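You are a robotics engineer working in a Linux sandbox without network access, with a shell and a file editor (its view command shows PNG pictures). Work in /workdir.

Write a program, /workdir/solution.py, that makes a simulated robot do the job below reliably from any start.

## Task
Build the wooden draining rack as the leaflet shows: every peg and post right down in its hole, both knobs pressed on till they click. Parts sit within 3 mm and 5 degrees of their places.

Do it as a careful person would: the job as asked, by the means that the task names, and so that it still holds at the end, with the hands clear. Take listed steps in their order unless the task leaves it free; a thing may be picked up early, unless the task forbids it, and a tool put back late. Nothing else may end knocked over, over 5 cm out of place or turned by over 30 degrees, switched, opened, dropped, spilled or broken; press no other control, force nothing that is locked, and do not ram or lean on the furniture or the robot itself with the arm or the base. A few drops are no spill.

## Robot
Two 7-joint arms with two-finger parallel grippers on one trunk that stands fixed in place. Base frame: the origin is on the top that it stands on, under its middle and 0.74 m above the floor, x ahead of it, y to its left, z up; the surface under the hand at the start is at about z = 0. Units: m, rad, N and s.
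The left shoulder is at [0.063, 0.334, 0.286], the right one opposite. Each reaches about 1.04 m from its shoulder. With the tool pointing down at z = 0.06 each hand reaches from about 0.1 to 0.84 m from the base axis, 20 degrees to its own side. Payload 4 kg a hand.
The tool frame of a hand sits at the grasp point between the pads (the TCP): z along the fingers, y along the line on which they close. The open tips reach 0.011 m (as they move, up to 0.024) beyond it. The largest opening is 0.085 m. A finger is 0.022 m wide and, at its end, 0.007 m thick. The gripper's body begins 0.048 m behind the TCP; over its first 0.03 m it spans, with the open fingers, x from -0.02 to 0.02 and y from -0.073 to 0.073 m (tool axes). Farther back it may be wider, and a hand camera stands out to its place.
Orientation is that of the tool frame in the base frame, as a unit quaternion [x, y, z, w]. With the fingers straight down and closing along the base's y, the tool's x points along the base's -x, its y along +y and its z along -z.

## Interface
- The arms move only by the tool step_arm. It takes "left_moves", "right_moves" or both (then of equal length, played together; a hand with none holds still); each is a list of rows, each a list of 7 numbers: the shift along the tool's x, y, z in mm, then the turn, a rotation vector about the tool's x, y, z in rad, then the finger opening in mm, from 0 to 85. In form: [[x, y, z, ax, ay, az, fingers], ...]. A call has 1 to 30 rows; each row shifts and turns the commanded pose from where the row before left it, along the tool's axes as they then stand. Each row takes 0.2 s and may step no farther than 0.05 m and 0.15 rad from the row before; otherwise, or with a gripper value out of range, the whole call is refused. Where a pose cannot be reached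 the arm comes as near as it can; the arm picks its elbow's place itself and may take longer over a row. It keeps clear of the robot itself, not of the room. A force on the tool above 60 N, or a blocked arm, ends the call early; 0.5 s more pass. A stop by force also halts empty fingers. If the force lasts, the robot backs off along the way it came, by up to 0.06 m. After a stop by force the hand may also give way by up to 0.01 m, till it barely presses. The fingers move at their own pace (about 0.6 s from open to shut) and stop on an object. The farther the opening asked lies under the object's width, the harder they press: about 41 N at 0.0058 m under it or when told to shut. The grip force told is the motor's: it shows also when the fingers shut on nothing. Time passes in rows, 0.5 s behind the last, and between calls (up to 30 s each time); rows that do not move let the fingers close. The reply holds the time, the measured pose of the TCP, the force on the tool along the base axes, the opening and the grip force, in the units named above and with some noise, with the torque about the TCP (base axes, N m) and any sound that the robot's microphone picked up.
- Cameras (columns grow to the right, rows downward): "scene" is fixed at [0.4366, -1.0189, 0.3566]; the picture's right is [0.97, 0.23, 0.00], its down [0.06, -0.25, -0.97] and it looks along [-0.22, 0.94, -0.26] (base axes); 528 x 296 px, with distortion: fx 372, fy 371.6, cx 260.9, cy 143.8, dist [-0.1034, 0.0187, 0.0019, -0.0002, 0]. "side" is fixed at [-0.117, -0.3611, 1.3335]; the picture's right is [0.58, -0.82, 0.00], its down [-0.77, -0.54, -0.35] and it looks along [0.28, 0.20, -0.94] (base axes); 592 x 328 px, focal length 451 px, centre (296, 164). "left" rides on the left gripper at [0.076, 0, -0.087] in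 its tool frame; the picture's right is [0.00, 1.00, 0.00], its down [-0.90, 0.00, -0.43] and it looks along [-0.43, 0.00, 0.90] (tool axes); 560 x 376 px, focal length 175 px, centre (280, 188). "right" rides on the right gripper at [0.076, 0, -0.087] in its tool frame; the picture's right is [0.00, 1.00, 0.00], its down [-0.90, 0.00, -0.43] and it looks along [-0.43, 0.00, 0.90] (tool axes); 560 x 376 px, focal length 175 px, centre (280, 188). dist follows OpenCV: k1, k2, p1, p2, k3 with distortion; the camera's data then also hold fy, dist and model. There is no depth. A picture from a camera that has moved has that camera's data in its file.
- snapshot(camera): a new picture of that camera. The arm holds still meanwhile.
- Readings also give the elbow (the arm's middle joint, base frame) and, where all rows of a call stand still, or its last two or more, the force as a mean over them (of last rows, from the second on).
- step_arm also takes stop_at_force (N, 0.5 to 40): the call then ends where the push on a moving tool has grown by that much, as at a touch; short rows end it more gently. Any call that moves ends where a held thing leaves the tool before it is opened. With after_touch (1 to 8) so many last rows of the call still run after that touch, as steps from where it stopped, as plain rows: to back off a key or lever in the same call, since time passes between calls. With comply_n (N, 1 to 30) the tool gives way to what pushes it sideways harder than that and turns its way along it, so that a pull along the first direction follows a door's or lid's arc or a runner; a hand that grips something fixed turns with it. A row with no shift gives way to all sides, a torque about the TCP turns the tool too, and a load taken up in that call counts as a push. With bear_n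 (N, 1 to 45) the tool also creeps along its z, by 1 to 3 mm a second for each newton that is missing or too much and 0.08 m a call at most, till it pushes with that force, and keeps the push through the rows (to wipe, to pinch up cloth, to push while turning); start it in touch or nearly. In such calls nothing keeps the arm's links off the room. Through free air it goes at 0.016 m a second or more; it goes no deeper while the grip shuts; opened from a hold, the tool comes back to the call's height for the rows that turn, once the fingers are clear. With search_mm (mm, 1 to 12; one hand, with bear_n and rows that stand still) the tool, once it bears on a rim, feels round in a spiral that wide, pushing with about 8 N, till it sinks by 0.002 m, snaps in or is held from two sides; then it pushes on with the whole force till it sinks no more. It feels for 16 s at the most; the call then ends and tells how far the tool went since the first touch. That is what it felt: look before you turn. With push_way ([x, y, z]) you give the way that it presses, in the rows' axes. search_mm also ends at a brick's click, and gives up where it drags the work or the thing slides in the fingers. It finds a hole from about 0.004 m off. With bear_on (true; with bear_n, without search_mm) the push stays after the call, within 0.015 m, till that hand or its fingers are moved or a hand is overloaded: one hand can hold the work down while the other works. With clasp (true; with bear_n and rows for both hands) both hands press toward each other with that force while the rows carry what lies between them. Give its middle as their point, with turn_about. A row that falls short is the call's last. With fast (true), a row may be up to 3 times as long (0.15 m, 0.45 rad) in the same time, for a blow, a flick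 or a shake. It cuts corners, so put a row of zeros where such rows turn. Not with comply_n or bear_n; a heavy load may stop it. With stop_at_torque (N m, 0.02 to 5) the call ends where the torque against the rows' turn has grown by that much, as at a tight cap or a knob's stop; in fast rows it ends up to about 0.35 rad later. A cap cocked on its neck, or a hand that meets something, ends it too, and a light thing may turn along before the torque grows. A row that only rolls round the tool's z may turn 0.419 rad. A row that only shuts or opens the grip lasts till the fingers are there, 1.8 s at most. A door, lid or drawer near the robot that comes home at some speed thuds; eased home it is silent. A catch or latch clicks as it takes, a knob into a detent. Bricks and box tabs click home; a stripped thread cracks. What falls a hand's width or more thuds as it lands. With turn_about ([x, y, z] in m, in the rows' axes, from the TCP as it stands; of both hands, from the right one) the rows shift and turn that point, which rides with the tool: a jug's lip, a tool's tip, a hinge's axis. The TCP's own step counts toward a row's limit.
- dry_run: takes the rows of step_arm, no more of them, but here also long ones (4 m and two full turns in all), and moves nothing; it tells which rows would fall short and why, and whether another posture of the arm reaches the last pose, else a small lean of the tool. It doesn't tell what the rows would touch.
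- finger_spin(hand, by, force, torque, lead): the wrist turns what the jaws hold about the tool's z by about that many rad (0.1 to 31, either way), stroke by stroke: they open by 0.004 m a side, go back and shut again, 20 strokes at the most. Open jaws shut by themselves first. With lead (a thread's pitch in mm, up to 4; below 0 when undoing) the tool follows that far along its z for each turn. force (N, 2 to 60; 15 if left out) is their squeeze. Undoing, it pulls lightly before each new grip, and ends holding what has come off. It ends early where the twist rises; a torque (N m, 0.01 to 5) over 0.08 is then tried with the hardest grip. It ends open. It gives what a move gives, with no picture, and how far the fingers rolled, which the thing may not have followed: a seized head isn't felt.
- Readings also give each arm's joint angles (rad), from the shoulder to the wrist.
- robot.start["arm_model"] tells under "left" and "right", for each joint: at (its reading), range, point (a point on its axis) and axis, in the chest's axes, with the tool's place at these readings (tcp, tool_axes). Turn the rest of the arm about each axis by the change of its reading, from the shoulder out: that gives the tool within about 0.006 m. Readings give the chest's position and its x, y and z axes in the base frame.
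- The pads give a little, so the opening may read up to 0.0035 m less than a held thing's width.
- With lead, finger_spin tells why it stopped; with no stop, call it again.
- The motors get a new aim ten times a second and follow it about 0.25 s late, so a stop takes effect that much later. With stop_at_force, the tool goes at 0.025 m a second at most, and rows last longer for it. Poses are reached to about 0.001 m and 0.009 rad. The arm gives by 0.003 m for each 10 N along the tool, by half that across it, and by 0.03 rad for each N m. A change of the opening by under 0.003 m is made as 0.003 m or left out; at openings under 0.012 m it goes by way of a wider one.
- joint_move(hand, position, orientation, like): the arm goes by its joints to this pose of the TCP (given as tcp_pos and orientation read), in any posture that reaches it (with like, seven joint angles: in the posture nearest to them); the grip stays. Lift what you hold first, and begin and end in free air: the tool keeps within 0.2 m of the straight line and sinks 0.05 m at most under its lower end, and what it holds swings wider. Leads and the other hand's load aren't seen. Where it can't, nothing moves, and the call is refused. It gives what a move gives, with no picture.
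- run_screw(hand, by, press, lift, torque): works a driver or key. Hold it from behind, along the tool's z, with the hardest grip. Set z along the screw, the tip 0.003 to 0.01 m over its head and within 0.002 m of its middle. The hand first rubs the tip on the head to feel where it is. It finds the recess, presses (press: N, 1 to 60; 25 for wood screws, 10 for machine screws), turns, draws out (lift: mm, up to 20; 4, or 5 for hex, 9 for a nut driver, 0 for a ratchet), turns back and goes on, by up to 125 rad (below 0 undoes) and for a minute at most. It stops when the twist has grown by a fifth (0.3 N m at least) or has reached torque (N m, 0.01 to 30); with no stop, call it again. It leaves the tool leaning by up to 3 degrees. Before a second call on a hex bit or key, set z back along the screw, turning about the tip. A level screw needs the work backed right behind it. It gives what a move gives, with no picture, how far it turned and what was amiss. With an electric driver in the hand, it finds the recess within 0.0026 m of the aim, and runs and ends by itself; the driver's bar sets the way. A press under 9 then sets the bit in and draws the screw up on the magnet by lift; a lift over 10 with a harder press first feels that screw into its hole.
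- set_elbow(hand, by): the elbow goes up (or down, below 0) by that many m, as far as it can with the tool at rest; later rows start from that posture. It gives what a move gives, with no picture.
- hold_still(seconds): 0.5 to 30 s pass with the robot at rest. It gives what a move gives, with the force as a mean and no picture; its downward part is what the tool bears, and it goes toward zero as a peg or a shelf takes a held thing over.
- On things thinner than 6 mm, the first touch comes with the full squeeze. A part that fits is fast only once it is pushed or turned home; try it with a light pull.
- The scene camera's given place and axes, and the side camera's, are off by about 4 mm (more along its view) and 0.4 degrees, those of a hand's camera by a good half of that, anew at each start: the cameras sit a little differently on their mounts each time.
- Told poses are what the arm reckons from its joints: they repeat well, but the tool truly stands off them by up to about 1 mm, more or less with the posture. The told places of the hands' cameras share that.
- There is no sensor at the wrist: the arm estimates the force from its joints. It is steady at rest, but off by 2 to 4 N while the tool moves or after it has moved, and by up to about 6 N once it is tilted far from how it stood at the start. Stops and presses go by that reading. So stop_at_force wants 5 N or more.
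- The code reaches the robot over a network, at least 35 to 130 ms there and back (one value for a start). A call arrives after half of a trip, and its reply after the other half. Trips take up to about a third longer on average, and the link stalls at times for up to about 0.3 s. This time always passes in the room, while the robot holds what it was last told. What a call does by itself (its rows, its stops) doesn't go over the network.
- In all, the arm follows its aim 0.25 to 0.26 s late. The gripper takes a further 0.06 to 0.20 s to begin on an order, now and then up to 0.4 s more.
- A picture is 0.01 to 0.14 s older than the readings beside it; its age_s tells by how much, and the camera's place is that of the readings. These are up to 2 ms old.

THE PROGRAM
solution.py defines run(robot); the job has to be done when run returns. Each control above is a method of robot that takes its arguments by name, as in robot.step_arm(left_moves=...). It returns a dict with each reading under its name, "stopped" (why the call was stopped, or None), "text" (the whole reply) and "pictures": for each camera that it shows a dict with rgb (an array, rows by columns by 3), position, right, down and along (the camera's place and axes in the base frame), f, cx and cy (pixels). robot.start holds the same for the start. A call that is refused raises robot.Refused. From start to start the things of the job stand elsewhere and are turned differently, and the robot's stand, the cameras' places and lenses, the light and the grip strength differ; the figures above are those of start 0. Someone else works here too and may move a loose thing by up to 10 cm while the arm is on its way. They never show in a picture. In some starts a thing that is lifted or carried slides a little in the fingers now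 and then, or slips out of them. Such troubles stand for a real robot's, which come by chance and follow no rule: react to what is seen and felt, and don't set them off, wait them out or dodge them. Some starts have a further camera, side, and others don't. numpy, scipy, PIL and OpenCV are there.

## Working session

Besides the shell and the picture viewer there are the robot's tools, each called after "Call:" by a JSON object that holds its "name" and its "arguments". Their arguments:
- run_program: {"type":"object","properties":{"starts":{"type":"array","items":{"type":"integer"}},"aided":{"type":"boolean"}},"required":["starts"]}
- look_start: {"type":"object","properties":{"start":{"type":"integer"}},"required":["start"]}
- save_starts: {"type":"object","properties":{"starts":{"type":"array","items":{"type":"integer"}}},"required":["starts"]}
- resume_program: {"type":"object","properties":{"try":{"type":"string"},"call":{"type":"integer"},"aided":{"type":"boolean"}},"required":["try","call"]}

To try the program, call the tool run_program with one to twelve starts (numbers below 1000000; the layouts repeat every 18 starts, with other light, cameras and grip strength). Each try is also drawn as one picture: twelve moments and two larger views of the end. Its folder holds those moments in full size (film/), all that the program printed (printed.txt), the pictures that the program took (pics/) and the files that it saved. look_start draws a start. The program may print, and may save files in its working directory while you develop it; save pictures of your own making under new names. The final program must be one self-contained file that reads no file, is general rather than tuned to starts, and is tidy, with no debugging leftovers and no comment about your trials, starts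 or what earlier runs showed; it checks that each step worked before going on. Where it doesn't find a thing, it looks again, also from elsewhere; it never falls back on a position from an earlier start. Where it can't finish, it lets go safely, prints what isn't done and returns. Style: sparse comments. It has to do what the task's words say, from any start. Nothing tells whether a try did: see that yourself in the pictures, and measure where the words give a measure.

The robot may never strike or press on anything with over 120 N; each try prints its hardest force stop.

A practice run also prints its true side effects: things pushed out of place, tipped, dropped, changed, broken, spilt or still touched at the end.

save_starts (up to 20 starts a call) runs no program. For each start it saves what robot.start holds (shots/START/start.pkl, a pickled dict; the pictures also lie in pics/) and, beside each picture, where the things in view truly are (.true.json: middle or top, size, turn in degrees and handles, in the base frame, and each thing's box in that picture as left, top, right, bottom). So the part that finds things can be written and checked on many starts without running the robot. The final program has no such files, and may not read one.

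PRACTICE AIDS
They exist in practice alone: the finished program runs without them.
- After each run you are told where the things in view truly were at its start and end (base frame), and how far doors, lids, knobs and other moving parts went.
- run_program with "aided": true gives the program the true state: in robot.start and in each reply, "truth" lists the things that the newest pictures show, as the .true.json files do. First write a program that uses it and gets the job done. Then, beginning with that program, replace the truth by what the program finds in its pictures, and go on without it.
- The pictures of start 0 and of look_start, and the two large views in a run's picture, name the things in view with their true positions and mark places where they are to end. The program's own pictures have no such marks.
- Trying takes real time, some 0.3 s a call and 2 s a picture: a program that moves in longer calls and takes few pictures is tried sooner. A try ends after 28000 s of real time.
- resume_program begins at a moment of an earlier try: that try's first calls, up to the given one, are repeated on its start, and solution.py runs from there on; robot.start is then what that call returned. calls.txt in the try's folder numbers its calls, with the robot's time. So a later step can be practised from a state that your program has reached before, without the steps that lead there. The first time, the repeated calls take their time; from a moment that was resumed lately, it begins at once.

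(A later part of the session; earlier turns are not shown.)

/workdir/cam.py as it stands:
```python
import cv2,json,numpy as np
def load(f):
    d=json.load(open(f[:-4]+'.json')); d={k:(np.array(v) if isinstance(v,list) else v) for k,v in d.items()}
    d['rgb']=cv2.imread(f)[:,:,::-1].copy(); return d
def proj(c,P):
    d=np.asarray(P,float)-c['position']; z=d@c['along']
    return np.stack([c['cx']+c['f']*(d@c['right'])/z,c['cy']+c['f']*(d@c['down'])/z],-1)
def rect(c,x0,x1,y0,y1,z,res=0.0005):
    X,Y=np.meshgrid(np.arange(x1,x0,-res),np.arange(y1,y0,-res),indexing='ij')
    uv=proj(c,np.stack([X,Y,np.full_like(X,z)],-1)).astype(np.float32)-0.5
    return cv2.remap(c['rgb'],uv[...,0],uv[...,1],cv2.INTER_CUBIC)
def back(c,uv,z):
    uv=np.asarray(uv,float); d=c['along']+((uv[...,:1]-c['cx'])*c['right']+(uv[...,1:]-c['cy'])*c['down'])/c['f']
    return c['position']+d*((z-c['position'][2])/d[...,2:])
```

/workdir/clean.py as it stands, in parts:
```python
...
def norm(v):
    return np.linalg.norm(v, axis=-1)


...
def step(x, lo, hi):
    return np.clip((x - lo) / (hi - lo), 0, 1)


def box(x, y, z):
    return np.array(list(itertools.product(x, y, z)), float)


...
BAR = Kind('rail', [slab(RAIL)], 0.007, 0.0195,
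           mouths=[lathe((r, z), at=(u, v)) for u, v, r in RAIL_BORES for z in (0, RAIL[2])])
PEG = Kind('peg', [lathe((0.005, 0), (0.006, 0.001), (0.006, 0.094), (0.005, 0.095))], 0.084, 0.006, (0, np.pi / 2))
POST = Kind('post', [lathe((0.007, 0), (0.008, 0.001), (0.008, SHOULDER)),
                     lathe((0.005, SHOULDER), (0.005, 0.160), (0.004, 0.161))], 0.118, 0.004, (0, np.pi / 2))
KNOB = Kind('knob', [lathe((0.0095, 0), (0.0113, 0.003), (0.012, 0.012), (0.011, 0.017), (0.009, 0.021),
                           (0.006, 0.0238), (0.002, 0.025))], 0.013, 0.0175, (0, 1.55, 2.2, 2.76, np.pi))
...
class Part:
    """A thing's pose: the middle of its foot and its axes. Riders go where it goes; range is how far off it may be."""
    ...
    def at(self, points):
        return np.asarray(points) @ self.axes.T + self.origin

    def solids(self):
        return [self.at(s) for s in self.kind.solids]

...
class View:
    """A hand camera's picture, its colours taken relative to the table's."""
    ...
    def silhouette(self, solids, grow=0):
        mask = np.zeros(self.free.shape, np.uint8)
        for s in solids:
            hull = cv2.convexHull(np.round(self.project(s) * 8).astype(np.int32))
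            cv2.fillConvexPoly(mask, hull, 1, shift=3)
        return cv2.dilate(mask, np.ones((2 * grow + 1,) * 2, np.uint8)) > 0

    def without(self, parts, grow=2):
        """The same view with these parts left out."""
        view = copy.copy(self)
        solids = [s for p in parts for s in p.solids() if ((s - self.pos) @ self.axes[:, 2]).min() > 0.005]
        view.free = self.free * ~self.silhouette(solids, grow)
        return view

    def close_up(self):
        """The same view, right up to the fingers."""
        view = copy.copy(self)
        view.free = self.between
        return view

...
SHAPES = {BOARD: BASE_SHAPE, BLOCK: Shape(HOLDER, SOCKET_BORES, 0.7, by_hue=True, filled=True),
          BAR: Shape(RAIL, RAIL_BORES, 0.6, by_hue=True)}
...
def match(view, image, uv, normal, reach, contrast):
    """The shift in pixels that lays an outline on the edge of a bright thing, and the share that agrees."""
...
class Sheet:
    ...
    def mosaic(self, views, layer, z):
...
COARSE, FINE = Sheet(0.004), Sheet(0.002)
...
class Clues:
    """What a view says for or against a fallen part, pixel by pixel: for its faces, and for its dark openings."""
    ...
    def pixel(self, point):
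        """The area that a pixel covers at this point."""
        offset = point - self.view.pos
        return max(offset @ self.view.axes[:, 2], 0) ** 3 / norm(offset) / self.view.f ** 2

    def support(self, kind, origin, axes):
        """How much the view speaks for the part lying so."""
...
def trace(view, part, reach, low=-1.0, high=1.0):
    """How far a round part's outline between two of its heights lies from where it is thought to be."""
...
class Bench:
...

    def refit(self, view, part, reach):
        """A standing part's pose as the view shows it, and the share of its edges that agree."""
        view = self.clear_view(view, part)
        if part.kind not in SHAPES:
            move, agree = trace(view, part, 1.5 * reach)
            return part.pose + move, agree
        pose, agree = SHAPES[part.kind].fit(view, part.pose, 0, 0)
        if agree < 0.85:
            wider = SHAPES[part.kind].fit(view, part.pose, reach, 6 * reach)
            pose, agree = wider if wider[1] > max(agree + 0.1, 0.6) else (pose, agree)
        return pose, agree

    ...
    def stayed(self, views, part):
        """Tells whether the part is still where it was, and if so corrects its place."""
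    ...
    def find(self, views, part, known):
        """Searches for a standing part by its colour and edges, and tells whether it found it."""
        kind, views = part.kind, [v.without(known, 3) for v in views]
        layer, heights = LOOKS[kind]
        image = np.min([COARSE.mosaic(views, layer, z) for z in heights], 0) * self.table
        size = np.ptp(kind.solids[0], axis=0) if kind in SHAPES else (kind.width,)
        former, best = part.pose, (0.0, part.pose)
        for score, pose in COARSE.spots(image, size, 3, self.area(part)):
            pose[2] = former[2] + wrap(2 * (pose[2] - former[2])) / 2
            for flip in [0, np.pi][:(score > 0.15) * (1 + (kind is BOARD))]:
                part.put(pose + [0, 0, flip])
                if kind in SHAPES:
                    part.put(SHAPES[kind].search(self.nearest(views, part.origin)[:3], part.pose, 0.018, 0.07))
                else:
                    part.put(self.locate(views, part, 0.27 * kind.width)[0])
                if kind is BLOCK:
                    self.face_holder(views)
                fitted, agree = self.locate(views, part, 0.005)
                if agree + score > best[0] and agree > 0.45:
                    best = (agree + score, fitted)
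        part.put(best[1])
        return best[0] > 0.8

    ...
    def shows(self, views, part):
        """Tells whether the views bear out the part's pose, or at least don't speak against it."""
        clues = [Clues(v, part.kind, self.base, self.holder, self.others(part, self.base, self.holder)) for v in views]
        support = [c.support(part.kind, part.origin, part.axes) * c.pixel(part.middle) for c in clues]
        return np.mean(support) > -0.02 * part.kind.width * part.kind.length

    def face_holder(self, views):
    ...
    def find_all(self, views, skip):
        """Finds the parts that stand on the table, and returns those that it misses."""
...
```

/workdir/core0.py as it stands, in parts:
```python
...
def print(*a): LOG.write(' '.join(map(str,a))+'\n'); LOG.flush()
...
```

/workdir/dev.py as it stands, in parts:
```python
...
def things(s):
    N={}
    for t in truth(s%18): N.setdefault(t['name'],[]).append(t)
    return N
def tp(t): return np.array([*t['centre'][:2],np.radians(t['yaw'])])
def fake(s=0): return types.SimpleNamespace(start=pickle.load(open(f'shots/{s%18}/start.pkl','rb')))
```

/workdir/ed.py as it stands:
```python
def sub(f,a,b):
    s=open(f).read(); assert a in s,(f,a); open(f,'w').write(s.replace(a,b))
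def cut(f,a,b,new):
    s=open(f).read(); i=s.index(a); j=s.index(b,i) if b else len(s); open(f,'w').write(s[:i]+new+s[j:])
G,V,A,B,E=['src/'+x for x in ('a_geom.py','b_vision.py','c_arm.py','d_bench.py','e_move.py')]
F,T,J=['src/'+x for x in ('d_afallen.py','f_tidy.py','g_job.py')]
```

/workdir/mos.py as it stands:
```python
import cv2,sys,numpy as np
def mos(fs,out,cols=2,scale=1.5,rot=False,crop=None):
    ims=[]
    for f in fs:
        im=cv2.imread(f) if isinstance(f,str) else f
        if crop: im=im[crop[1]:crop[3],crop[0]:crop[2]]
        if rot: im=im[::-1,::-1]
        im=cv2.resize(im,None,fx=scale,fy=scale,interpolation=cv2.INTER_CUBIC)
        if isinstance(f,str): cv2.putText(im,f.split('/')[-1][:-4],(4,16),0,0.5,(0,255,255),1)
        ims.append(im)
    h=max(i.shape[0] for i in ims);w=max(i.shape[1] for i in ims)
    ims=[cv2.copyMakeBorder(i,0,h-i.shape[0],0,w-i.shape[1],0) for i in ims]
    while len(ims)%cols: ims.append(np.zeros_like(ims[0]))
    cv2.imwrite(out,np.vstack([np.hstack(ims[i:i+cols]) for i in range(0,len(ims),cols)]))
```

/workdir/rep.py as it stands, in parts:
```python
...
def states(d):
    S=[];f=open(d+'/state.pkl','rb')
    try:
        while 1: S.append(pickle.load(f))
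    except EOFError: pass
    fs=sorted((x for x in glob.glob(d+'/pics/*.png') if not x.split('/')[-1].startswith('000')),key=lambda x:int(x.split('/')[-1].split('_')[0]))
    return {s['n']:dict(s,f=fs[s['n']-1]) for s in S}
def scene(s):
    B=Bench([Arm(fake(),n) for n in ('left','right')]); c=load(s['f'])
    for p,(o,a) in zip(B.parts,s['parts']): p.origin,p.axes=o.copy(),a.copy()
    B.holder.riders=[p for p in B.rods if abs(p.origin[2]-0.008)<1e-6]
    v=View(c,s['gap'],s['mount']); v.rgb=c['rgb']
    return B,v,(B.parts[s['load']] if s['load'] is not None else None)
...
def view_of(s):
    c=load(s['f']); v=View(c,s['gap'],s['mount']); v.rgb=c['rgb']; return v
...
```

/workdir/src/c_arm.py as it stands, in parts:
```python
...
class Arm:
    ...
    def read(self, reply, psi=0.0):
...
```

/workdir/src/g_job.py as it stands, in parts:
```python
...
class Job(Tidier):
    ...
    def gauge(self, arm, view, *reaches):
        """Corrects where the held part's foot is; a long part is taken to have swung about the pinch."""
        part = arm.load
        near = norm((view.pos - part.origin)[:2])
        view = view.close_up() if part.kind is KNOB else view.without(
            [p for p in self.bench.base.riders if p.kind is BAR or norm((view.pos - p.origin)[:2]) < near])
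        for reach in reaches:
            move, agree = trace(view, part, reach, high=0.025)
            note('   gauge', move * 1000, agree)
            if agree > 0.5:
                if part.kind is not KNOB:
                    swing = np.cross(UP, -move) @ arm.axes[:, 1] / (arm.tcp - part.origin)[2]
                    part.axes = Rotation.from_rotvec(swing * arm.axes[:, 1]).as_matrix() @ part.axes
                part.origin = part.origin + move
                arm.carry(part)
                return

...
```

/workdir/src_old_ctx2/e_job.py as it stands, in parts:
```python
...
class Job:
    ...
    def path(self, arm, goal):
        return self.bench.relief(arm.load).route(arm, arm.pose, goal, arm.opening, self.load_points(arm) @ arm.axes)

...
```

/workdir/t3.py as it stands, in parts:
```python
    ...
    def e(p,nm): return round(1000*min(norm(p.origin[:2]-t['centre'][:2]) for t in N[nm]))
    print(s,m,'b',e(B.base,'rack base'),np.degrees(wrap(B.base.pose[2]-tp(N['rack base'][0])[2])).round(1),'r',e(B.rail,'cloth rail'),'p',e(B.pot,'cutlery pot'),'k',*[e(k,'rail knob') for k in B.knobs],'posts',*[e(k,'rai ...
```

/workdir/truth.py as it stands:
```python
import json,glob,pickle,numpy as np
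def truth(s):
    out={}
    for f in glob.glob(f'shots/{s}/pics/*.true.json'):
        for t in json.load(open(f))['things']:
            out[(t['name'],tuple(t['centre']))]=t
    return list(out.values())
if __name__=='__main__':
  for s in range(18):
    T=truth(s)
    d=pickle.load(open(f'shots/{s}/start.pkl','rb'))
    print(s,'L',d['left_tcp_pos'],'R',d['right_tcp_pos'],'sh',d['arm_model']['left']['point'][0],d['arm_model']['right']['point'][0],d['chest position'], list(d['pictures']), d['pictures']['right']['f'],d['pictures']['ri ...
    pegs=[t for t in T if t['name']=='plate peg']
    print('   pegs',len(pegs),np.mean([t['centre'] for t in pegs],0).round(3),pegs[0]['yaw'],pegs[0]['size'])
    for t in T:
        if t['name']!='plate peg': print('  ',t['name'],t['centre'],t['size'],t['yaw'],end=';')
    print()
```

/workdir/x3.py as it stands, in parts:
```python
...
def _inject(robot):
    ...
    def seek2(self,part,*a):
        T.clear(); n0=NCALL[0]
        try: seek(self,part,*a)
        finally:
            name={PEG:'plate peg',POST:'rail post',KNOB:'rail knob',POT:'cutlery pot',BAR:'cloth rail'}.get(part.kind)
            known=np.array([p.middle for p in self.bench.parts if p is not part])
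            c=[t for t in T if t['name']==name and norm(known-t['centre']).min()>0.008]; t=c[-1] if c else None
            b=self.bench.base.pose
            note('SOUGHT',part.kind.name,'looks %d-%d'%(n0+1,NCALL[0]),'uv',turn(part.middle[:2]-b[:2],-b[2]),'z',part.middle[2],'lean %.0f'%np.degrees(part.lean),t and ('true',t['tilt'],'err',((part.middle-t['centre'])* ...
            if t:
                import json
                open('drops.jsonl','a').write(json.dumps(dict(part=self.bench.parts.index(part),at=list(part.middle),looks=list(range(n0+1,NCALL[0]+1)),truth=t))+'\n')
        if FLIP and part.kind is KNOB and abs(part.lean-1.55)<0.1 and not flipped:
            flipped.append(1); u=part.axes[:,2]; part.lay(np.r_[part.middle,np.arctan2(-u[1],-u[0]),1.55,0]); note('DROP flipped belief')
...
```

View /workdir/viz/a.png

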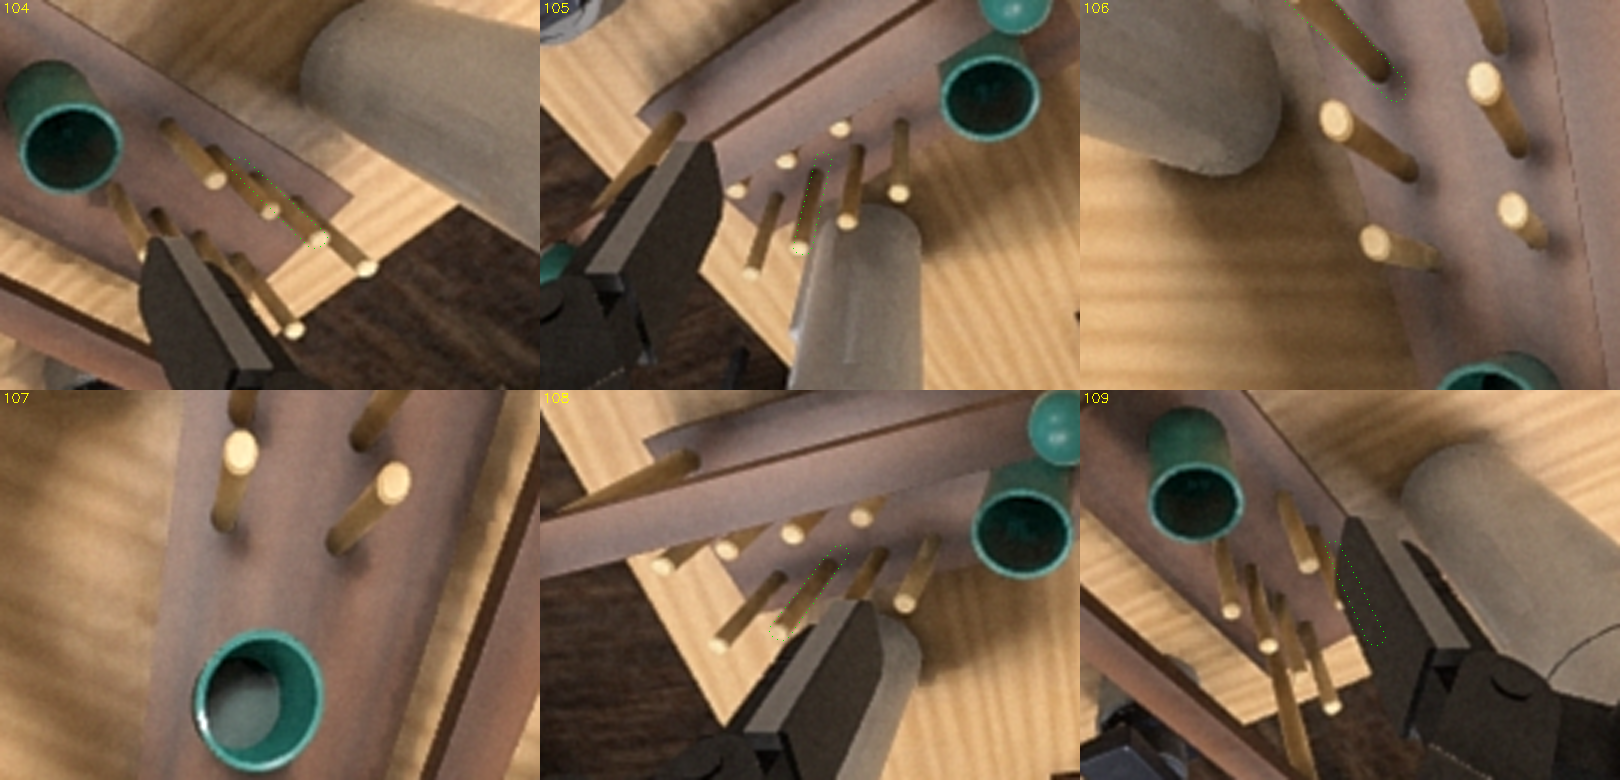

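```bash
cd /workdir; cat dev.py | head -40; cat > t_shows.py <<'EOF'
from rep import *
import re
rows=[]
for d in sorted(glob.glob('runs/02[4-9]*')+glob.glob('runs/03*')):
    if not os.path.exists(d+'/state.pkl') or not os.path.exists(d+'/log.txt'): continue
    L=open(d+'/log.txt').read().split('\n'); looks=[]; eps=[]
    for i,l in enumerate(L):
        m=re.match(r'\s+look#(\d+)',l)
        if m: looks.append(int(m.group(1)))
        if l.startswith('   stayed base') and i+1<len(L) and L[i+1].startswith('   shows'): eps.append(looks[-3:])
    try: S=states(d)
    except Exception as e: continue
    J=Job(fake())
    for ep in eps[-3:]:
        B,v,p=scene(S[ep[-1]]); views=[view_of(S[n]) for n in ep]
        B.stayed(views,B.base)
        old=scene(S[ep[-1]])[0]
        riders=[]
        for q,o in zip(B.parts,old.parts):
            for s in J.steps:
                if q.kind is s[0] and norm(o.origin-old.base.at(s[2]))<0.0015: q.origin=B.base.at(s[2]); riders.append(q)
        B.base.riders=riders
        ph=[Part(s[0],B.base.at(s[2])) for s in J.steps if s[0] in (PEG,POST) and not any(norm(q.origin-B.base.at(s[2]))<0.003 for q in riders)]
        for q in [r for r in riders if r.kind in (PEG,POST)]+ph[:3]:
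            others=B.others(q,B.base,B.holder)
            clues=[Clues(v,q.kind,B.base,B.holder,others) for v in views]
            sup=np.mean([c.support(q.kind,q.origin,q.axes)*c.pixel(q.middle) for c in clues])/(q.kind.width*q.kind.length)
            ag=[];ag2=[]
            for v in views:
                near=norm((v.pos-q.origin)[:2])
                w=v.without([o for o in others if o.kind is BAR or o.kind is KNOB or norm((v.pos-o.origin)[:2])<near])
                mv,a=trace(w,q,0.002,low=0.022); ag.append(a*(norm(mv)<0.004))
                mv,a=trace(w,q,0.002,low=0.022,high=0.05); ag2.append(a*(norm(mv)<0.004))
            rows.append((d,ep[0],q.kind.name,q in riders,sup,ag,ag2))
pickle.dump(rows,open('/tmp/shows.pkl','wb'))
for k in ('peg','post'):
  for real in (True,False):
    R=[r for r in rows if r[2]==k and r[3]==real]
    if not R: continue
    print(k,real,len(R))
    for name,f in (('sup',lambda r:r[4]),('max',lambda r:max(r[5])),('mean',lambda r:np.mean(r[5])),('max2',lambda r:max(r[6]))):
        print('   ',name,np.round(np.percentile([f(r) for r in R],[0,1,5,25,50,75,95,99,100]),3))
EOF
time python3 t_shows.py
```

```text
import glob,json,sys,time,cv2,numpy as np,pickle,types
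from cam import load
from mos import mos
from truth import truth
OFFLINE=True
for f in sorted(glob.glob('src/*.py'))+['dbg.py']: exec(compile(open(f).read(),f,'exec'))
def things(s):
    N={}
    for t in truth(s%18): N.setdefault(t['name'],[]).append(t)
    return N
def tp(t): return np.array([*t['centre'][:2],np.radians(t['yaw'])])
def fake(s=0): return types.SimpleNamespace(start=pickle.load(open(f'shots/{s%18}/start.pkl','rb')))
peg True 242
    sup [-0.038 -0.012  0.012  0.042  0.063  0.082  0.115  0.125  0.132]
    max [0.    0.093 0.583 0.959 1.    1.    1.    1.031 1.04 ]
    mean [0.    0.031 0.308 0.548 0.638 0.813 0.891 0.939 0.981]
    max2 [0.    0.    0.    0.82  1.    1.    1.    1.23  1.286]
peg False 97
    sup [-0.259 -0.241 -0.234 -0.196 -0.184 -0.14  -0.119 -0.098 -0.067]
    max [0.    0.    0.    0.    0.018 0.087 0.121 0.176 0.196]
    mean [0.    0.    0.    0.    0.006 0.032 0.057 0.067 0.095]
    max2 [0.    0.    0.    0.    0.    0.    0.    0.169 0.222]
post True 122
    sup [-0.008 -0.008 -0.008  0.009  0.026  0.039  0.062  0.084  0.09 ]
    max [0.    0.    0.012 0.126 0.225 0.38  0.539 0.739 0.824]
    mean [0.    0.    0.004 0.048 0.106 0.205 0.283 0.31  0.34 ]
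    max2 [0.    0.    0.    0.667 1.    1.    1.    1.072 1.25 ]
real	1m13.010s
user	1m11.754s
sys	0m0.494s
```

```bash
cd /workdir; cat > /tmp/e.py <<'EOF'
from ed import *
sub(B, """        return np.mean(support) > -0.02 * part.kind.width * part.kind.length
""", """        return (np.mean(support) > -0.02 * part.kind.width * part.kind.length or part in self.rods
                and any(trace(self.rod_view(v, part), part, 0.002, low=0.022)[1] > 0.5 for v in views))
""")
sub(B, """    def refit(self, view, part, reach):
""", """    def rod_view(self, view, part):
        \"\"\"The view without the fitted parts that may hide a part on or over the base.\"\"\"
        near = norm((view.pos - part.origin)[:2])
        return view.without([p for p in self.base.riders if p.kind is BAR or norm((view.pos - p.origin)[:2]) < near])

    def refit(self, view, part, reach):
""")
sub(J, """        near = norm((view.pos - part.origin)[:2])
        view = view.close_up() if part.kind is KNOB else view.without(
            [p for p in self.bench.base.riders if p.kind is BAR or norm((view.pos - p.origin)[:2]) < near])
""", """        view = view.close_up() if part.kind is KNOB else self.bench.past_riders(view, part)
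""")
import re
s=open(B).read().replace('rod_view','past_riders'); open(B,'w').write(s)
sub(B, """        image = np.min([COARSE.mosaic(views, layer, z) for z in heights], 0) * self.table
""", """        image = np.min([COARSE.mosaic(views, layer, z) for z in heights], 0) * self.table
        if kind not in SHAPES:
            # The leaflet shows such things too, but without bare table round them.
            disc = np.float32(COARSE.disc(0.02 + kind.width))
            image *= step(cv2.filter2D(COARSE.mosaic(views, 'table', 0.0), -1, disc / disc.sum()), 0.1, 0.35)
""")
EOF
PYTHONPATH=. python3 /tmp/e.py; cat > t_find.py <<'EOF'
from rep import *
import dev
def go(d):
    S=states(d)
    if 15 not in S: return
    J=Job(fake()); B=J.bench
    views=[View(load(S[k]['f']),S[k]['gap'],np.zeros(6)) for k in range(1,9)]
    rec=[]
    def note(*a):
        if a[0]=='   find': rec.append(a[1:])
    dev.note=note
    missed=B.find_all(views,[])
    st=int(d.split('start')[1]); N=things(st)
    T={'base':N['rack base'],'rail':N['cloth rail'],'pot':N['cutlery pot'],'knob':N['rail knob']}
    txt=d[5:]+' missed %s'%[p.kind.name for p in missed]
    for k in T:
        good=[r[1]+r[3] for r in rec if r[0]==k and any(norm(r[2][:2]-tp(t)[:2])<0.012 for t in T[k])]
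        bad=[(r[1]+r[3],r[2][:2]) for r in rec if r[0]==k and not any(norm(r[2][:2]-tp(t)[:2])<0.06 for t in T[k])]
        txt+=' | %s %.2f'%(k,(min if k=='knob' else max)(good,default=0))
        if bad: b=max(bad,key=lambda b:b[0]); txt+=' vs %.2f@%.2f,%.2f'%(b[0],*b[1])
    ok=all(any(norm(p.origin[:2]-tp(t)[:2])<0.012 for t in T[p.kind.name]) for p in (B.base,B.rail,B.pot,*B.knobs))
    print('OK ' if ok else 'BAD',txt,flush=True)
ds=[d for d in sorted(glob.glob('runs/0[1-9]*')) if os.path.exists(d+'/state.pkl') and len(glob.glob(d+'/pics/*.png'))>20]
k=int(sys.argv[1])
for d in ds[k::2]:
    try: go(d)
    except Exception as e: print('ERR',d,repr(e))
EOF
(python3 t_find.py 0 > /tmp/f0.txt 2>&1 & python3 t_find.py 1 > /tmp/f1.txt 2>&1; wait); cat /tmp/f0.txt /tmp/f1.txt | sort -k2 | cut -c1-200
```

```text
OK  010_start18 missed [] | base 1.77 | rail 1.71 vs 1.04@-0.07,-0.20 | pot 1.25 | knob 1.57
OK  010_start19 missed [] | base 1.88 | rail 1.78 vs 1.14@-0.06,0.18 | pot 1.46 | knob 1.65
OK  010_start23 missed [] | base 1.79 vs 0.87@0.23,0.06 | rail 1.81 | pot 1.14 | knob 1.80 vs 1.44@0.26,-0.76
OK  010_start24 missed [] | base 1.83 | rail 1.84 | pot 1.33 | knob 1.86
OK  010_start25 missed [] | base 1.74 vs 0.88@0.33,-0.57 | rail 1.83 | pot 1.30 | knob 1.88
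OK  010_start30 missed [] | base 1.83 vs 0.90@0.25,0.18 | rail 1.87 vs 1.00@-0.07,-0.19 | pot 1.20 | knob 1.87 vs 1.20@0.36,-0.66
OK  011_start101 missed [] | base 1.91 | rail 1.75 vs 1.10@-0.07,0.18 | pot 1.25 | knob 1.76 vs 1.08@0.36,-0.77
OK  011_start104 missed [] | base 1.86 | rail 1.85 vs 1.08@-0.12,-0.19 | pot 1.34 | knob 1.80 vs 1.08@0.31,-0.80
OK  011_start108 missed [] | base 1.86 | rail 1.82 | pot 1.31 | knob 1.81
OK  011_start113 missed [] | base 1.80 vs 0.89@0.23,0.06 | rail 1.91 | pot 1.18 | knob 1.84 vs 1.33@0.26,-0.77
OK  011_start115 missed [] | base 1.58 vs 0.88@0.33,-0.57 | rail 1.83 vs 1.14@-0.12,0.17 | pot 1.33 | knob 1.81 vs 1.03@0.48,-0.26
OK  011_start120 missed [] | base 1.80 vs 0.85@0.25,0.18 | rail 1.78 vs 1.04@-0.08,0.58 | pot 1.09 | knob 1.77 vs 1.13@0.36,-0.66
OK  013_start104 missed [] | base 1.86 | rail 1.86 vs 1.05@-0.11,0.20 | pot 1.33 | knob 1.83 vs 1.10@0.31,-0.80
OK  013_start115 missed [] | base 1.58 vs 0.89@0.30,-0.57 | rail 1.82 | pot 1.32 | knob 1.81
OK  013_start120 missed [] | base 1.80 vs 0.88@0.25,0.18 | rail 1.77 vs 0.92@-0.07,0.59 | pot 1.11 | knob 1.77 vs 1.12@0.36,-0.66
OK  013_start200 missed [] | base 1.83 | rail 1.78 vs 1.03@-0.06,-0.18 | pot 1.29 | knob 1.73 vs 1.25@0.35,-0.76
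OK  013_start201 missed [] | base 1.85 vs 0.86@0.32,0.00 | rail 1.88 vs 1.10@-0.12,0.17 | pot 1.29 | knob 1.79
OK  013_start202 missed [] | base 1.85 vs 0.92@0.24,0.05 | rail 1.84 vs 1.02@-0.11,-0.13 | pot 1.39 | knob 1.77 vs 1.05@0.31,-0.81
OK  013_start204 missed [] | base 1.77 vs 0.83@0.36,-0.50 | rail 1.82 | pot 1.23 | knob 1.75
OK  013_start207 missed [] | base 1.81 vs 0.91@0.22,-0.00 | rail 1.84 | pot 1.41 | knob 1.81
OK  014_start115 missed [] | base 1.58 vs 0.90@0.30,-0.57 | rail 1.82 vs 1.14@-0.11,-0.24 | pot 1.30 | knob 1.82
OK  014_start120 missed [] | base 1.79 vs 0.83@0.25,0.18 | rail 1.75 vs 1.01@-0.06,0.19 | pot 1.10 | knob 1.76 vs 1.09@0.36,-0.66
OK  014_start200 missed [] | base 1.83 | rail 1.77 vs 1.05@-0.06,0.17 | pot 1.27 | knob 1.74 vs 1.28@0.35,-0.76
OK  014_start201 missed [] | base 1.84 vs 0.86@0.32,0.00 | rail 1.88 vs 1.14@-0.12,0.20 | pot 1.29 | knob 1.78
OK  014_start302 missed [] | base 1.86 vs 0.96@0.31,0.03 | rail 1.89 vs 0.99@-0.12,-0.19 | pot 1.33 | knob 1.83 vs 1.16@0.52,-0.18
OK  014_start303 missed [] | base 1.76 | rail 1.84 vs 0.90@-0.12,-0.29 | pot 1.24 | knob 1.69 vs 0.97@0.31,-0.81
OK  014_start304 missed [] | base 1.83 vs 0.88@0.30,0.10 | rail 1.79 vs 1.00@-0.07,0.18 | pot 1.22 | knob 1.83 vs 1.30@0.37,-0.77
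OK  014_start305 missed [] | base 1.85 vs 0.87@0.20,0.08 | rail 1.85 | pot 1.29 | knob 1.76 vs 1.02@0.36,-0.76
OK  016_start1 missed [] | base 1.89 | rail 1.86 | pot 1.43 | knob 1.80
OK  016_start2 missed [] | base 1.84 vs 0.93@0.33,0.10 | rail 1.89 | pot 1.32 | knob 1.83 vs 1.24@0.36,-0.76
OK  016_start3 missed [] | base 1.84 vs 0.88@0.33,-0.00 | rail 1.86 | pot 1.25 | knob 1.81
OK  016_start4 missed [] | base 1.84 vs 0.89@0.24,0.05 | rail 1.85 | pot 1.26 | knob 1.77 vs 0.97@0.31,-0.81
OK  017_start10 missed [] | base 1.83 | rail 1.89 | pot 1.29 | knob 1.80 vs 1.08@0.36,-0.76
OK  017_start12 missed [] | base 1.83 | rail 1.87 | pot 1.29 | knob 1.87 vs 1.18@0.35,-0.66
OK  017_start6 missed [] | base 1.88 | rail 1.79 vs 1.09@-0.07,-0.19 | pot 1.34 | knob 1.82
OK  017_start7 missed [] | base 1.60 vs 0.88@0.30,-0.57 | rail 1.86 vs 1.10@-0.12,0.16 | pot 1.22 | knob 1.75
OK  017_start8 missed [] | base 1.79 | rail 1.84 | pot 1.24 | knob 1.79
OK  017_start9 missed [] | base 1.79 | rail 1.83 | pot 1.22 | knob 1.71
OK  018_start19 missed [] | base 1.88 | rail 1.77 vs 1.12@-0.06,0.18 | pot 1.46 | knob 1.66
OK  018_start20 missed [] | base 1.87 | rail 1.86 | pot 1.30 | knob 1.81 vs 1.16@0.35,-0.75
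OK  021_start19 missed [] | base 1.88 | rail 1.77 vs 1.15@-0.06,0.18 | pot 1.45 | knob 1.65
OK  021_start21 missed [] | base 1.85 | rail 1.86 vs 1.06@-0.12,0.19 | pot 1.29 | knob 1.85 vs 1.16@0.31,-0.81
OK  021_start25 missed [] | base 1.72 vs 0.90@0.34,-0.57 | rail 1.83 vs 1.25@-0.11,0.20 | pot 1.31 | knob 1.86 vs 1.03@0.49,-0.26
OK  021_start29 missed [] | base 1.90 | rail 1.80 vs 1.06@-0.07,-0.19 | pot 1.27 | knob 1.80 vs 1.11@0.35,-0.76
OK  022_start396 missed [] | base 1.88 | rail 1.83 | pot 1.28 | knob 1.74
OK  022_start397 missed [] | base 1.85 vs 0.92@0.35,-0.02 | rail 1.77 vs 1.19@-0.06,-0.19 | pot 1.50 | knob 1.67
OK  022_start401 missed [] | base 1.81 vs 0.90@0.23,0.06 | rail 1.84 | pot 1.14 | knob 1.75 vs 1.39@0.26,-0.77
OK  022_start403 missed [] | base 1.63 vs 0.88@0.30,-0.58 | rail 1.86 vs 1.15@-0.12,0.20 | pot 1.27 | knob 1.75
OK  022_start407 missed [] | base 1.88 | rail 1.80 | pot 1.27 | knob 1.83 vs 1.02@0.36,-0.76
OK  022_start408 missed [] | base 1.82 vs 0.87@0.25,0.18 | rail 1.89 vs 1.20@0.39,0.09 | pot 1.20 | knob 1.80 vs 1.07@0.36,-0.66
OK  023_start416 missed [] | base 1.84 | rail 1.87 | pot 1.38 | knob 1.83 vs 1.22@0.35,-0.76
OK  023_start417 missed [] | base 1.85 vs 0.90@0.32,0.00 | rail 1.90 | pot 1.10 | knob 1.84 vs 0.91@0.31,-0.82
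OK  023_start418 missed [] | base 1.82 vs 0.88@0.25,0.05 | rail 1.90 | pot 1.31 | knob 1.89 vs 1.05@0.31,-0.81
OK  023_start420 missed [] | base 1.82 | rail 1.84 | pot 1.35 | knob 1.80
OK  024_start419 missed [] | base 1.82 vs 0.89@0.23,0.06 | rail 1.86 | pot 1.16 | knob 1.83 vs 1.39@0.26,-0.76
OK  024_start422 missed [] | base 1.73 | rail 1.77 vs 0.91@-0.07,-0.19 | pot 1.36 | knob 1.72
OK  024_start423 missed [] | base 1.76 vs 0.90@0.22,-0.01 | rail 1.81 vs 1.29@0.45,-0.06 | pot 1.27 | knob 1.78
OK  024_start427 missed [] | base 1.76 | rail 1.72 | pot 1.20 | knob 1.78 vs 1.03@0.36,-0.77
OK  025_start438 missed [] | base 1.87 vs 0.87@0.32,-0.07 | rail 1.82 vs 1.13@-0.07,-0.19 | pot 1.37 | knob 1.90
OK  025_start440 missed [] | base 1.78 | rail 1.86 | pot 1.28 | knob 1.79
OK  025_start441 missed [] | base 1.77 vs 0.89@0.22,-0.00 | rail 1.82 vs 1.08@-0.07,-0.19 | pot 1.26 | knob 1.76
OK  025_start442 missed [] | base 1.77 | rail 1.88 | pot 1.30 | knob 1.85 vs 1.21@0.36,-0.76
OK  025_start445 missed [] | base 1.79 | rail 1.67 vs 1.09@-0.06,-0.51 | pot 1.20 | knob 1.80 vs 1.06@0.36,-0.76
OK  025_start446 missed [] | base 1.85 vs 0.99@0.31,0.03 | rail 1.80 vs 1.10@-0.11,0.21 | pot 1.35 | knob 1.78 vs 1.18@0.31,-0.80
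OK  025_start447 missed [] | base 1.82 | rail 1.81 vs 1.24@-0.11,0.20 | pot 1.34 | knob 1.81 vs 1.10@0.47,-0.10
OK  025_start449 missed [] | base 1.85 vs 0.84@0.20,0.08 | rail 1.86 | pot 1.35 | knob 1.78 vs 1.34@0.36,-0.77
OK  026_start449 missed [] | base 1.86 vs 0.85@0.20,0.08 | rail 1.85 | pot 1.27 | knob 1.78 vs 1.13@0.36,-0.76
OK  027_start452 missed [] | base 1.78 | rail 1.68 | pot 1.35 | knob 1.73 vs 1.13@0.35,-0.75
OK  027_start453 missed [] | base 1.79 vs 0.87@0.33,0.00 | rail 1.81 vs 1.09@-0.12,-0.19 | pot 1.24 | knob 1.72 vs 1.06@0.31,-0.81
OK  027_start454 missed [] | base 1.80 vs 0.88@0.24,0.05 | rail 1.88 vs 1.05@-0.12,-0.19 | pot 1.24 | knob 1.67 vs 1.07@0.31,-0.81
OK  027_start458 missed [] | base 1.83 | rail 1.84 | pot 1.29 | knob 1.88
OK  027_start459 missed [] | base 1.78 vs 0.90@0.22,-0.00 | rail 1.83 | pot 1.33 | knob 1.82
OK  027_start466 missed [] | base 1.87 vs 0.90@0.30,0.11 | rail 1.88 vs 1.04@-0.06,0.17 | pot 1.26 | knob 1.80 vs 1.09@0.36,-0.76
OK  028_start468 missed [] | base 1.82 | rail 1.81 | pot 1.22 | knob 1.75
OK  028_start473 missed [] | base 1.82 vs 0.92@0.23,0.06 | rail 1.84 | pot 1.15 | knob 1.66 vs 1.38@0.26,-0.77
OK  028_start479 missed [] | base 1.91 | rail 1.78 | pot 1.30 | knob 1.80 vs 1.13@0.36,-0.77
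OK  029_start488 missed [] | base 1.87 | rail 1.85 vs 1.19@-0.06,-0.17 | pot 1.33 | knob 1.77 vs 1.11@0.36,-0.76
OK  029_start489 missed [] | base 1.81 vs 0.89@0.32,0.00 | rail 1.88 vs 1.06@-0.11,-0.19 | pot 1.20 | knob 1.72
OK  029_start490 missed [] | base 1.85 vs 0.91@0.24,0.05 | rail 1.83 vs 1.08@-0.11,0.17 | pot 1.32 | knob 1.78 vs 0.87@0.31,-0.81
OK  029_start491 missed [] | base 1.80 vs 0.91@0.23,0.07 | rail 1.86 | pot 1.13 | knob 1.81 vs 1.28@0.26,-0.76
OK  029_start493 missed [] | base 1.54 vs 0.90@0.30,-0.57 | rail 1.82 vs 1.13@-0.11,0.20 | pot 1.21 | knob 1.76
OK  029_start502 missed [] | base 1.84 vs 0.87@0.30,0.10 | rail 1.86 | pot 1.27 | knob 1.76 vs 1.24@0.36,-0.77
OK  029_start503 missed [] | base 1.85 vs 0.87@0.20,0.08 | rail 1.85 | pot 1.29 | knob 1.87 vs 1.14@0.36,-0.76
OK  029_start509 missed [] | base 1.84 vs 0.90@0.23,0.06 | rail 1.89 | pot 1.15 | knob 1.84 vs 1.34@0.26,-0.76
OK  030_start522 missed [] | base 1.84 | rail 1.86 | pot 1.21 | knob 1.77
OK  030_start527 missed [] | base 1.83 | rail 1.87 | pot 1.15 | knob 1.82 vs 1.47@0.26,-0.76
OK  030_start529 missed [] | base 1.63 vs 0.89@0.34,-0.57 | rail 1.83 vs 1.15@-0.12,0.17 | pot 1.18 | knob 1.79 vs 1.00@0.49,-0.26
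OK  030_start533 missed [] | base 1.92 | rail 1.80 | pot 1.33 | knob 1.83 vs 1.25@0.35,-0.75
OK  030_start534 missed [] | base 1.79 vs 0.86@0.25,0.18 | rail 1.77 | pot 1.12 | knob 1.74 vs 1.13@0.35,-0.66
OK  030_start539 missed [] | base 1.81 vs 0.84@0.20,0.08 | rail 1.85 | pot 1.36 | knob 1.83 vs 1.24@0.36,-0.76
```

```bash
cd /workdir; cat > /tmp/t.py <<'EOF'
from rep import *
K=[];P=[];C=[]
for d in sorted(glob.glob('runs/02[2-9]*')+glob.glob('runs/03*')):
    try: S=states(d)
    except Exception: continue
    if 15 not in S: continue
    B,_,_=scene(S[15]); kk=[];pp=[];cc=[]
    for n in range(1,9):
        v=view_of(S[n])
        def px(solids):
            m=v.silhouette(solids,0)&(v.teal>0.5)&(v.free>0); return v.yellow[m]
        if 'start534' not in d: kk+=list(px([s for k in B.knobs for s in k.solids()]))
        pp+=list(px(B.pot.solids()))
        cc+=list(px([box((0.15,0.42),(-0.85,-0.62),(0,0.06))]))
    f=lambda a:np.round(np.percentile(a,[2,20,50,80,98]),2) if len(a) else None
    print(d[5:],f(kk),f(pp),len(cc),f(cc))
EOF
PYTHONPATH=. python3 /tmp/t.py
```

```text
Traceback (most recent call last):
  File "/tmp/t.py", line 1, in <module>
    from rep import *
  File "/workdir/rep.py", line 1, in <module>
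    from dev import *
  File "/workdir/dev.py", line 1, in <module>
    import glob,json,sys,time,cv2,numpy as np,pickle,types
ModuleNotFoundError: No module named 'cv2'
```

```bash
cd /workdir; PYTHONPATH=.:$PYTHONPATH python3 /tmp/t.py
```

```text
022_start396 [-0.32 -0.27 -0.23 -0.16 -0.06] [-0.28 -0.24 -0.2  -0.14 -0.1 ] 0 None
022_start397 [-0.3  -0.27 -0.23 -0.18 -0.09] [-0.31 -0.26 -0.23 -0.15 -0.1 ] 157 [-0.87 -0.84 -0.82 -0.78 -0.73]
022_start401 [-0.31 -0.27 -0.23 -0.17 -0.07] [-0.28 -0.23 -0.19 -0.14 -0.09] 288 [-0.88 -0.84 -0.8  -0.77 -0.72]
022_start403 [-0.32 -0.28 -0.24 -0.19 -0.06] [-0.3  -0.26 -0.2  -0.14 -0.09] 120 [-0.88 -0.83 -0.8  -0.76 -0.73]
022_start407 [-0.3  -0.27 -0.24 -0.18 -0.08] [-0.32 -0.25 -0.19 -0.12 -0.08] 131 [-0.88 -0.83 -0.8  -0.77 -0.73]
022_start408 [-0.32 -0.29 -0.25 -0.19 -0.09] [-0.3  -0.25 -0.21 -0.14 -0.07] 311 [-0.88 -0.86 -0.83 -0.79 -0.73]
023_start416 [-0.32 -0.29 -0.25 -0.2  -0.11] [-0.33 -0.26 -0.22 -0.13 -0.09] 161 [-0.89 -0.86 -0.83 -0.79 -0.74]
023_start417 [-0.3  -0.27 -0.23 -0.16 -0.08] [-0.28 -0.23 -0.18 -0.12 -0.07] 242 [-0.87 -0.83 -0.8  -0.76 -0.72]
023_start418 [-0.32 -0.28 -0.24 -0.18 -0.09] [-0.32 -0.27 -0.23 -0.14 -0.1 ] 217 [-0.89 -0.85 -0.82 -0.77 -0.74]
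023_start420 [-0.3  -0.27 -0.24 -0.18 -0.09] [-0.31 -0.26 -0.21 -0.14 -0.11] 200 [-0.89 -0.85 -0.82 -0.78 -0.71]
024_start419 [-0.31 -0.28 -0.23 -0.16 -0.07] [-0.28 -0.23 -0.19 -0.15 -0.07] 325 [-0.88 -0.84 -0.8  -0.76 -0.71]
024_start422 [-0.3  -0.27 -0.25 -0.21 -0.13] [-0.3  -0.26 -0.21 -0.14 -0.1 ] 165 [-0.86 -0.83 -0.81 -0.76 -0.68]
024_start423 [-0.3  -0.27 -0.24 -0.19 -0.1 ] [-0.3  -0.24 -0.17 -0.13 -0.09] 176 [-0.9  -0.85 -0.83 -0.78 -0.73]
024_start427 [-0.31 -0.29 -0.25 -0.19 -0.08] [-0.3  -0.26 -0.23 -0.15 -0.09] 156 [-0.88 -0.84 -0.81 -0.79 -0.74]
025_start438 [-0.31 -0.28 -0.24 -0.18 -0.09] [-0.32 -0.26 -0.21 -0.15 -0.11] 228 [-0.88 -0.85 -0.83 -0.77 -0.71]
025_start440 [-0.31 -0.28 -0.25 -0.21 -0.13] [-0.32 -0.26 -0.22 -0.13 -0.1 ] 187 [-0.89 -0.86 -0.84 -0.78 -0.72]
025_start441 [-0.3  -0.27 -0.24 -0.19 -0.11] [-0.3  -0.24 -0.18 -0.13 -0.07] 179 [-0.9  -0.87 -0.84 -0.78 -0.73]
025_start442 [-0.32 -0.29 -0.25 -0.18 -0.08] [-0.33 -0.27 -0.23 -0.11 -0.07] 201 [-0.89 -0.85 -0.82 -0.79 -0.73]
025_start445 [-0.32 -0.29 -0.25 -0.19 -0.07] [-0.3  -0.25 -0.21 -0.14 -0.08] 150 [-0.88 -0.86 -0.83 -0.79 -0.75]
025_start446 [-0.31 -0.27 -0.24 -0.19 -0.09] [-0.31 -0.26 -0.21 -0.17 -0.12] 199 [-0.89 -0.85 -0.81 -0.78 -0.75]
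025_start447 [-0.33 -0.28 -0.24 -0.18 -0.07] [-0.31 -0.26 -0.21 -0.15 -0.09] 200 [-0.89 -0.85 -0.81 -0.77 -0.73]
025_start449 [-0.31 -0.28 -0.25 -0.2  -0.1 ] [-0.31 -0.28 -0.25 -0.13 -0.08] 185 [-0.88 -0.84 -0.81 -0.78 -0.72]
026_start449 [-0.31 -0.28 -0.25 -0.2  -0.09] [-0.31 -0.28 -0.24 -0.13 -0.08] 169 [-0.87 -0.83 -0.81 -0.77 -0.71]
027_start452 [-0.32 -0.29 -0.25 -0.19 -0.08] [-0.32 -0.26 -0.19 -0.13 -0.1 ] 175 [-0.89 -0.85 -0.81 -0.78 -0.73]
027_start453 [-0.3  -0.27 -0.23 -0.18 -0.11] [-0.29 -0.24 -0.19 -0.14 -0.09] 179 [-0.87 -0.83 -0.81 -0.77 -0.74]
027_start454 [-0.29 -0.26 -0.23 -0.2  -0.11] [-0.3  -0.26 -0.21 -0.15 -0.08] 145 [-0.85 -0.83 -0.8  -0.78 -0.73]
027_start458 [-0.31 -0.28 -0.25 -0.2  -0.11] [-0.32 -0.26 -0.22 -0.13 -0.08] 251 [-0.89 -0.87 -0.83 -0.78 -0.74]
027_start459 [-0.3  -0.27 -0.24 -0.19 -0.1 ] [-0.3  -0.25 -0.2  -0.15 -0.1 ] 191 [-0.89 -0.85 -0.83 -0.77 -0.73]
027_start466 [-0.32 -0.28 -0.24 -0.18 -0.09] [-0.29 -0.25 -0.21 -0.12 -0.09] 150 [-0.86 -0.84 -0.81 -0.78 -0.73]
028_start468 [-0.33 -0.28 -0.23 -0.16 -0.04] [-0.3  -0.25 -0.2  -0.15 -0.1 ] 0 None
028_start473 [-0.31 -0.28 -0.24 -0.18 -0.06] [-0.27 -0.22 -0.16 -0.12 -0.06] 327 [-0.88 -0.84 -0.8  -0.76 -0.71]
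028_start479 [-0.31 -0.27 -0.24 -0.17 -0.07] [-0.33 -0.26 -0.18 -0.13 -0.09] 135 [-0.88 -0.85 -0.82 -0.79 -0.74]
029_start488 [-0.33 -0.29 -0.25 -0.18 -0.09] [-0.3  -0.26 -0.21 -0.14 -0.07] 143 [-0.86 -0.83 -0.81 -0.78 -0.73]
029_start489 [-0.3  -0.27 -0.24 -0.19 -0.09] [-0.31 -0.24 -0.19 -0.15 -0.1 ] 130 [-0.88 -0.84 -0.81 -0.78 -0.74]
029_start490 [-0.31 -0.28 -0.24 -0.17 -0.05] [-0.31 -0.24 -0.19 -0.15 -0.11] 196 [-0.88 -0.84 -0.81 -0.77 -0.73]
029_start491 [-0.32 -0.28 -0.23 -0.16 -0.04] [-0.28 -0.22 -0.17 -0.12 -0.07] 279 [-0.88 -0.85 -0.81 -0.77 -0.73]
029_start493 [-0.33 -0.28 -0.24 -0.17 -0.07] [-0.3  -0.26 -0.21 -0.13 -0.09] 98 [-0.89 -0.84 -0.82 -0.79 -0.75]
029_start502 [-0.32 -0.28 -0.24 -0.18 -0.1 ] [-0.3  -0.27 -0.24 -0.12 -0.08] 144 [-0.87 -0.84 -0.81 -0.78 -0.74]
029_start503 [-0.32 -0.29 -0.25 -0.19 -0.08] [-0.3  -0.26 -0.23 -0.13 -0.07] 169 [-0.88 -0.85 -0.82 -0.79 -0.73]
029_start509 [-0.3  -0.27 -0.23 -0.17 -0.09] [-0.27 -0.22 -0.19 -0.13 -0.07] 342 [-0.87 -0.82 -0.78 -0.74 -0.69]
030_start522 [-0.32 -0.28 -0.23 -0.17 -0.02] [-0.3  -0.26 -0.23 -0.14 -0.09] 0 None
030_start527 [-0.31 -0.28 -0.24 -0.17 -0.05] [-0.28 -0.22 -0.17 -0.12 -0.06] 317 [-0.89 -0.85 -0.81 -0.78 -0.73]
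030_start529 [-0.31 -0.27 -0.23 -0.18 -0.09] [-0.29 -0.26 -0.22 -0.13 -0.09] 86 [-0.84 -0.81 -0.8  -0.76 -0.73]
030_start533 [-0.3  -0.27 -0.23 -0.18 -0.1 ] [-0.31 -0.24 -0.17 -0.13 -0.09] 179 [-0.87 -0.84 -0.81 -0.78 -0.73]
030_start534 None [-0.31 -0.26 -0.22 -0.15 -0.07] 294 [-0.89 -0.86 -0.83 -0.79 -0.74]
030_start539 [-0.31 -0.28 -0.25 -0.2  -0.11] [-0.31 -0.27 -0.23 -0.14 -0.09] 195 [-0.88 -0.84 -0.82 -0.79 -0.73]
```

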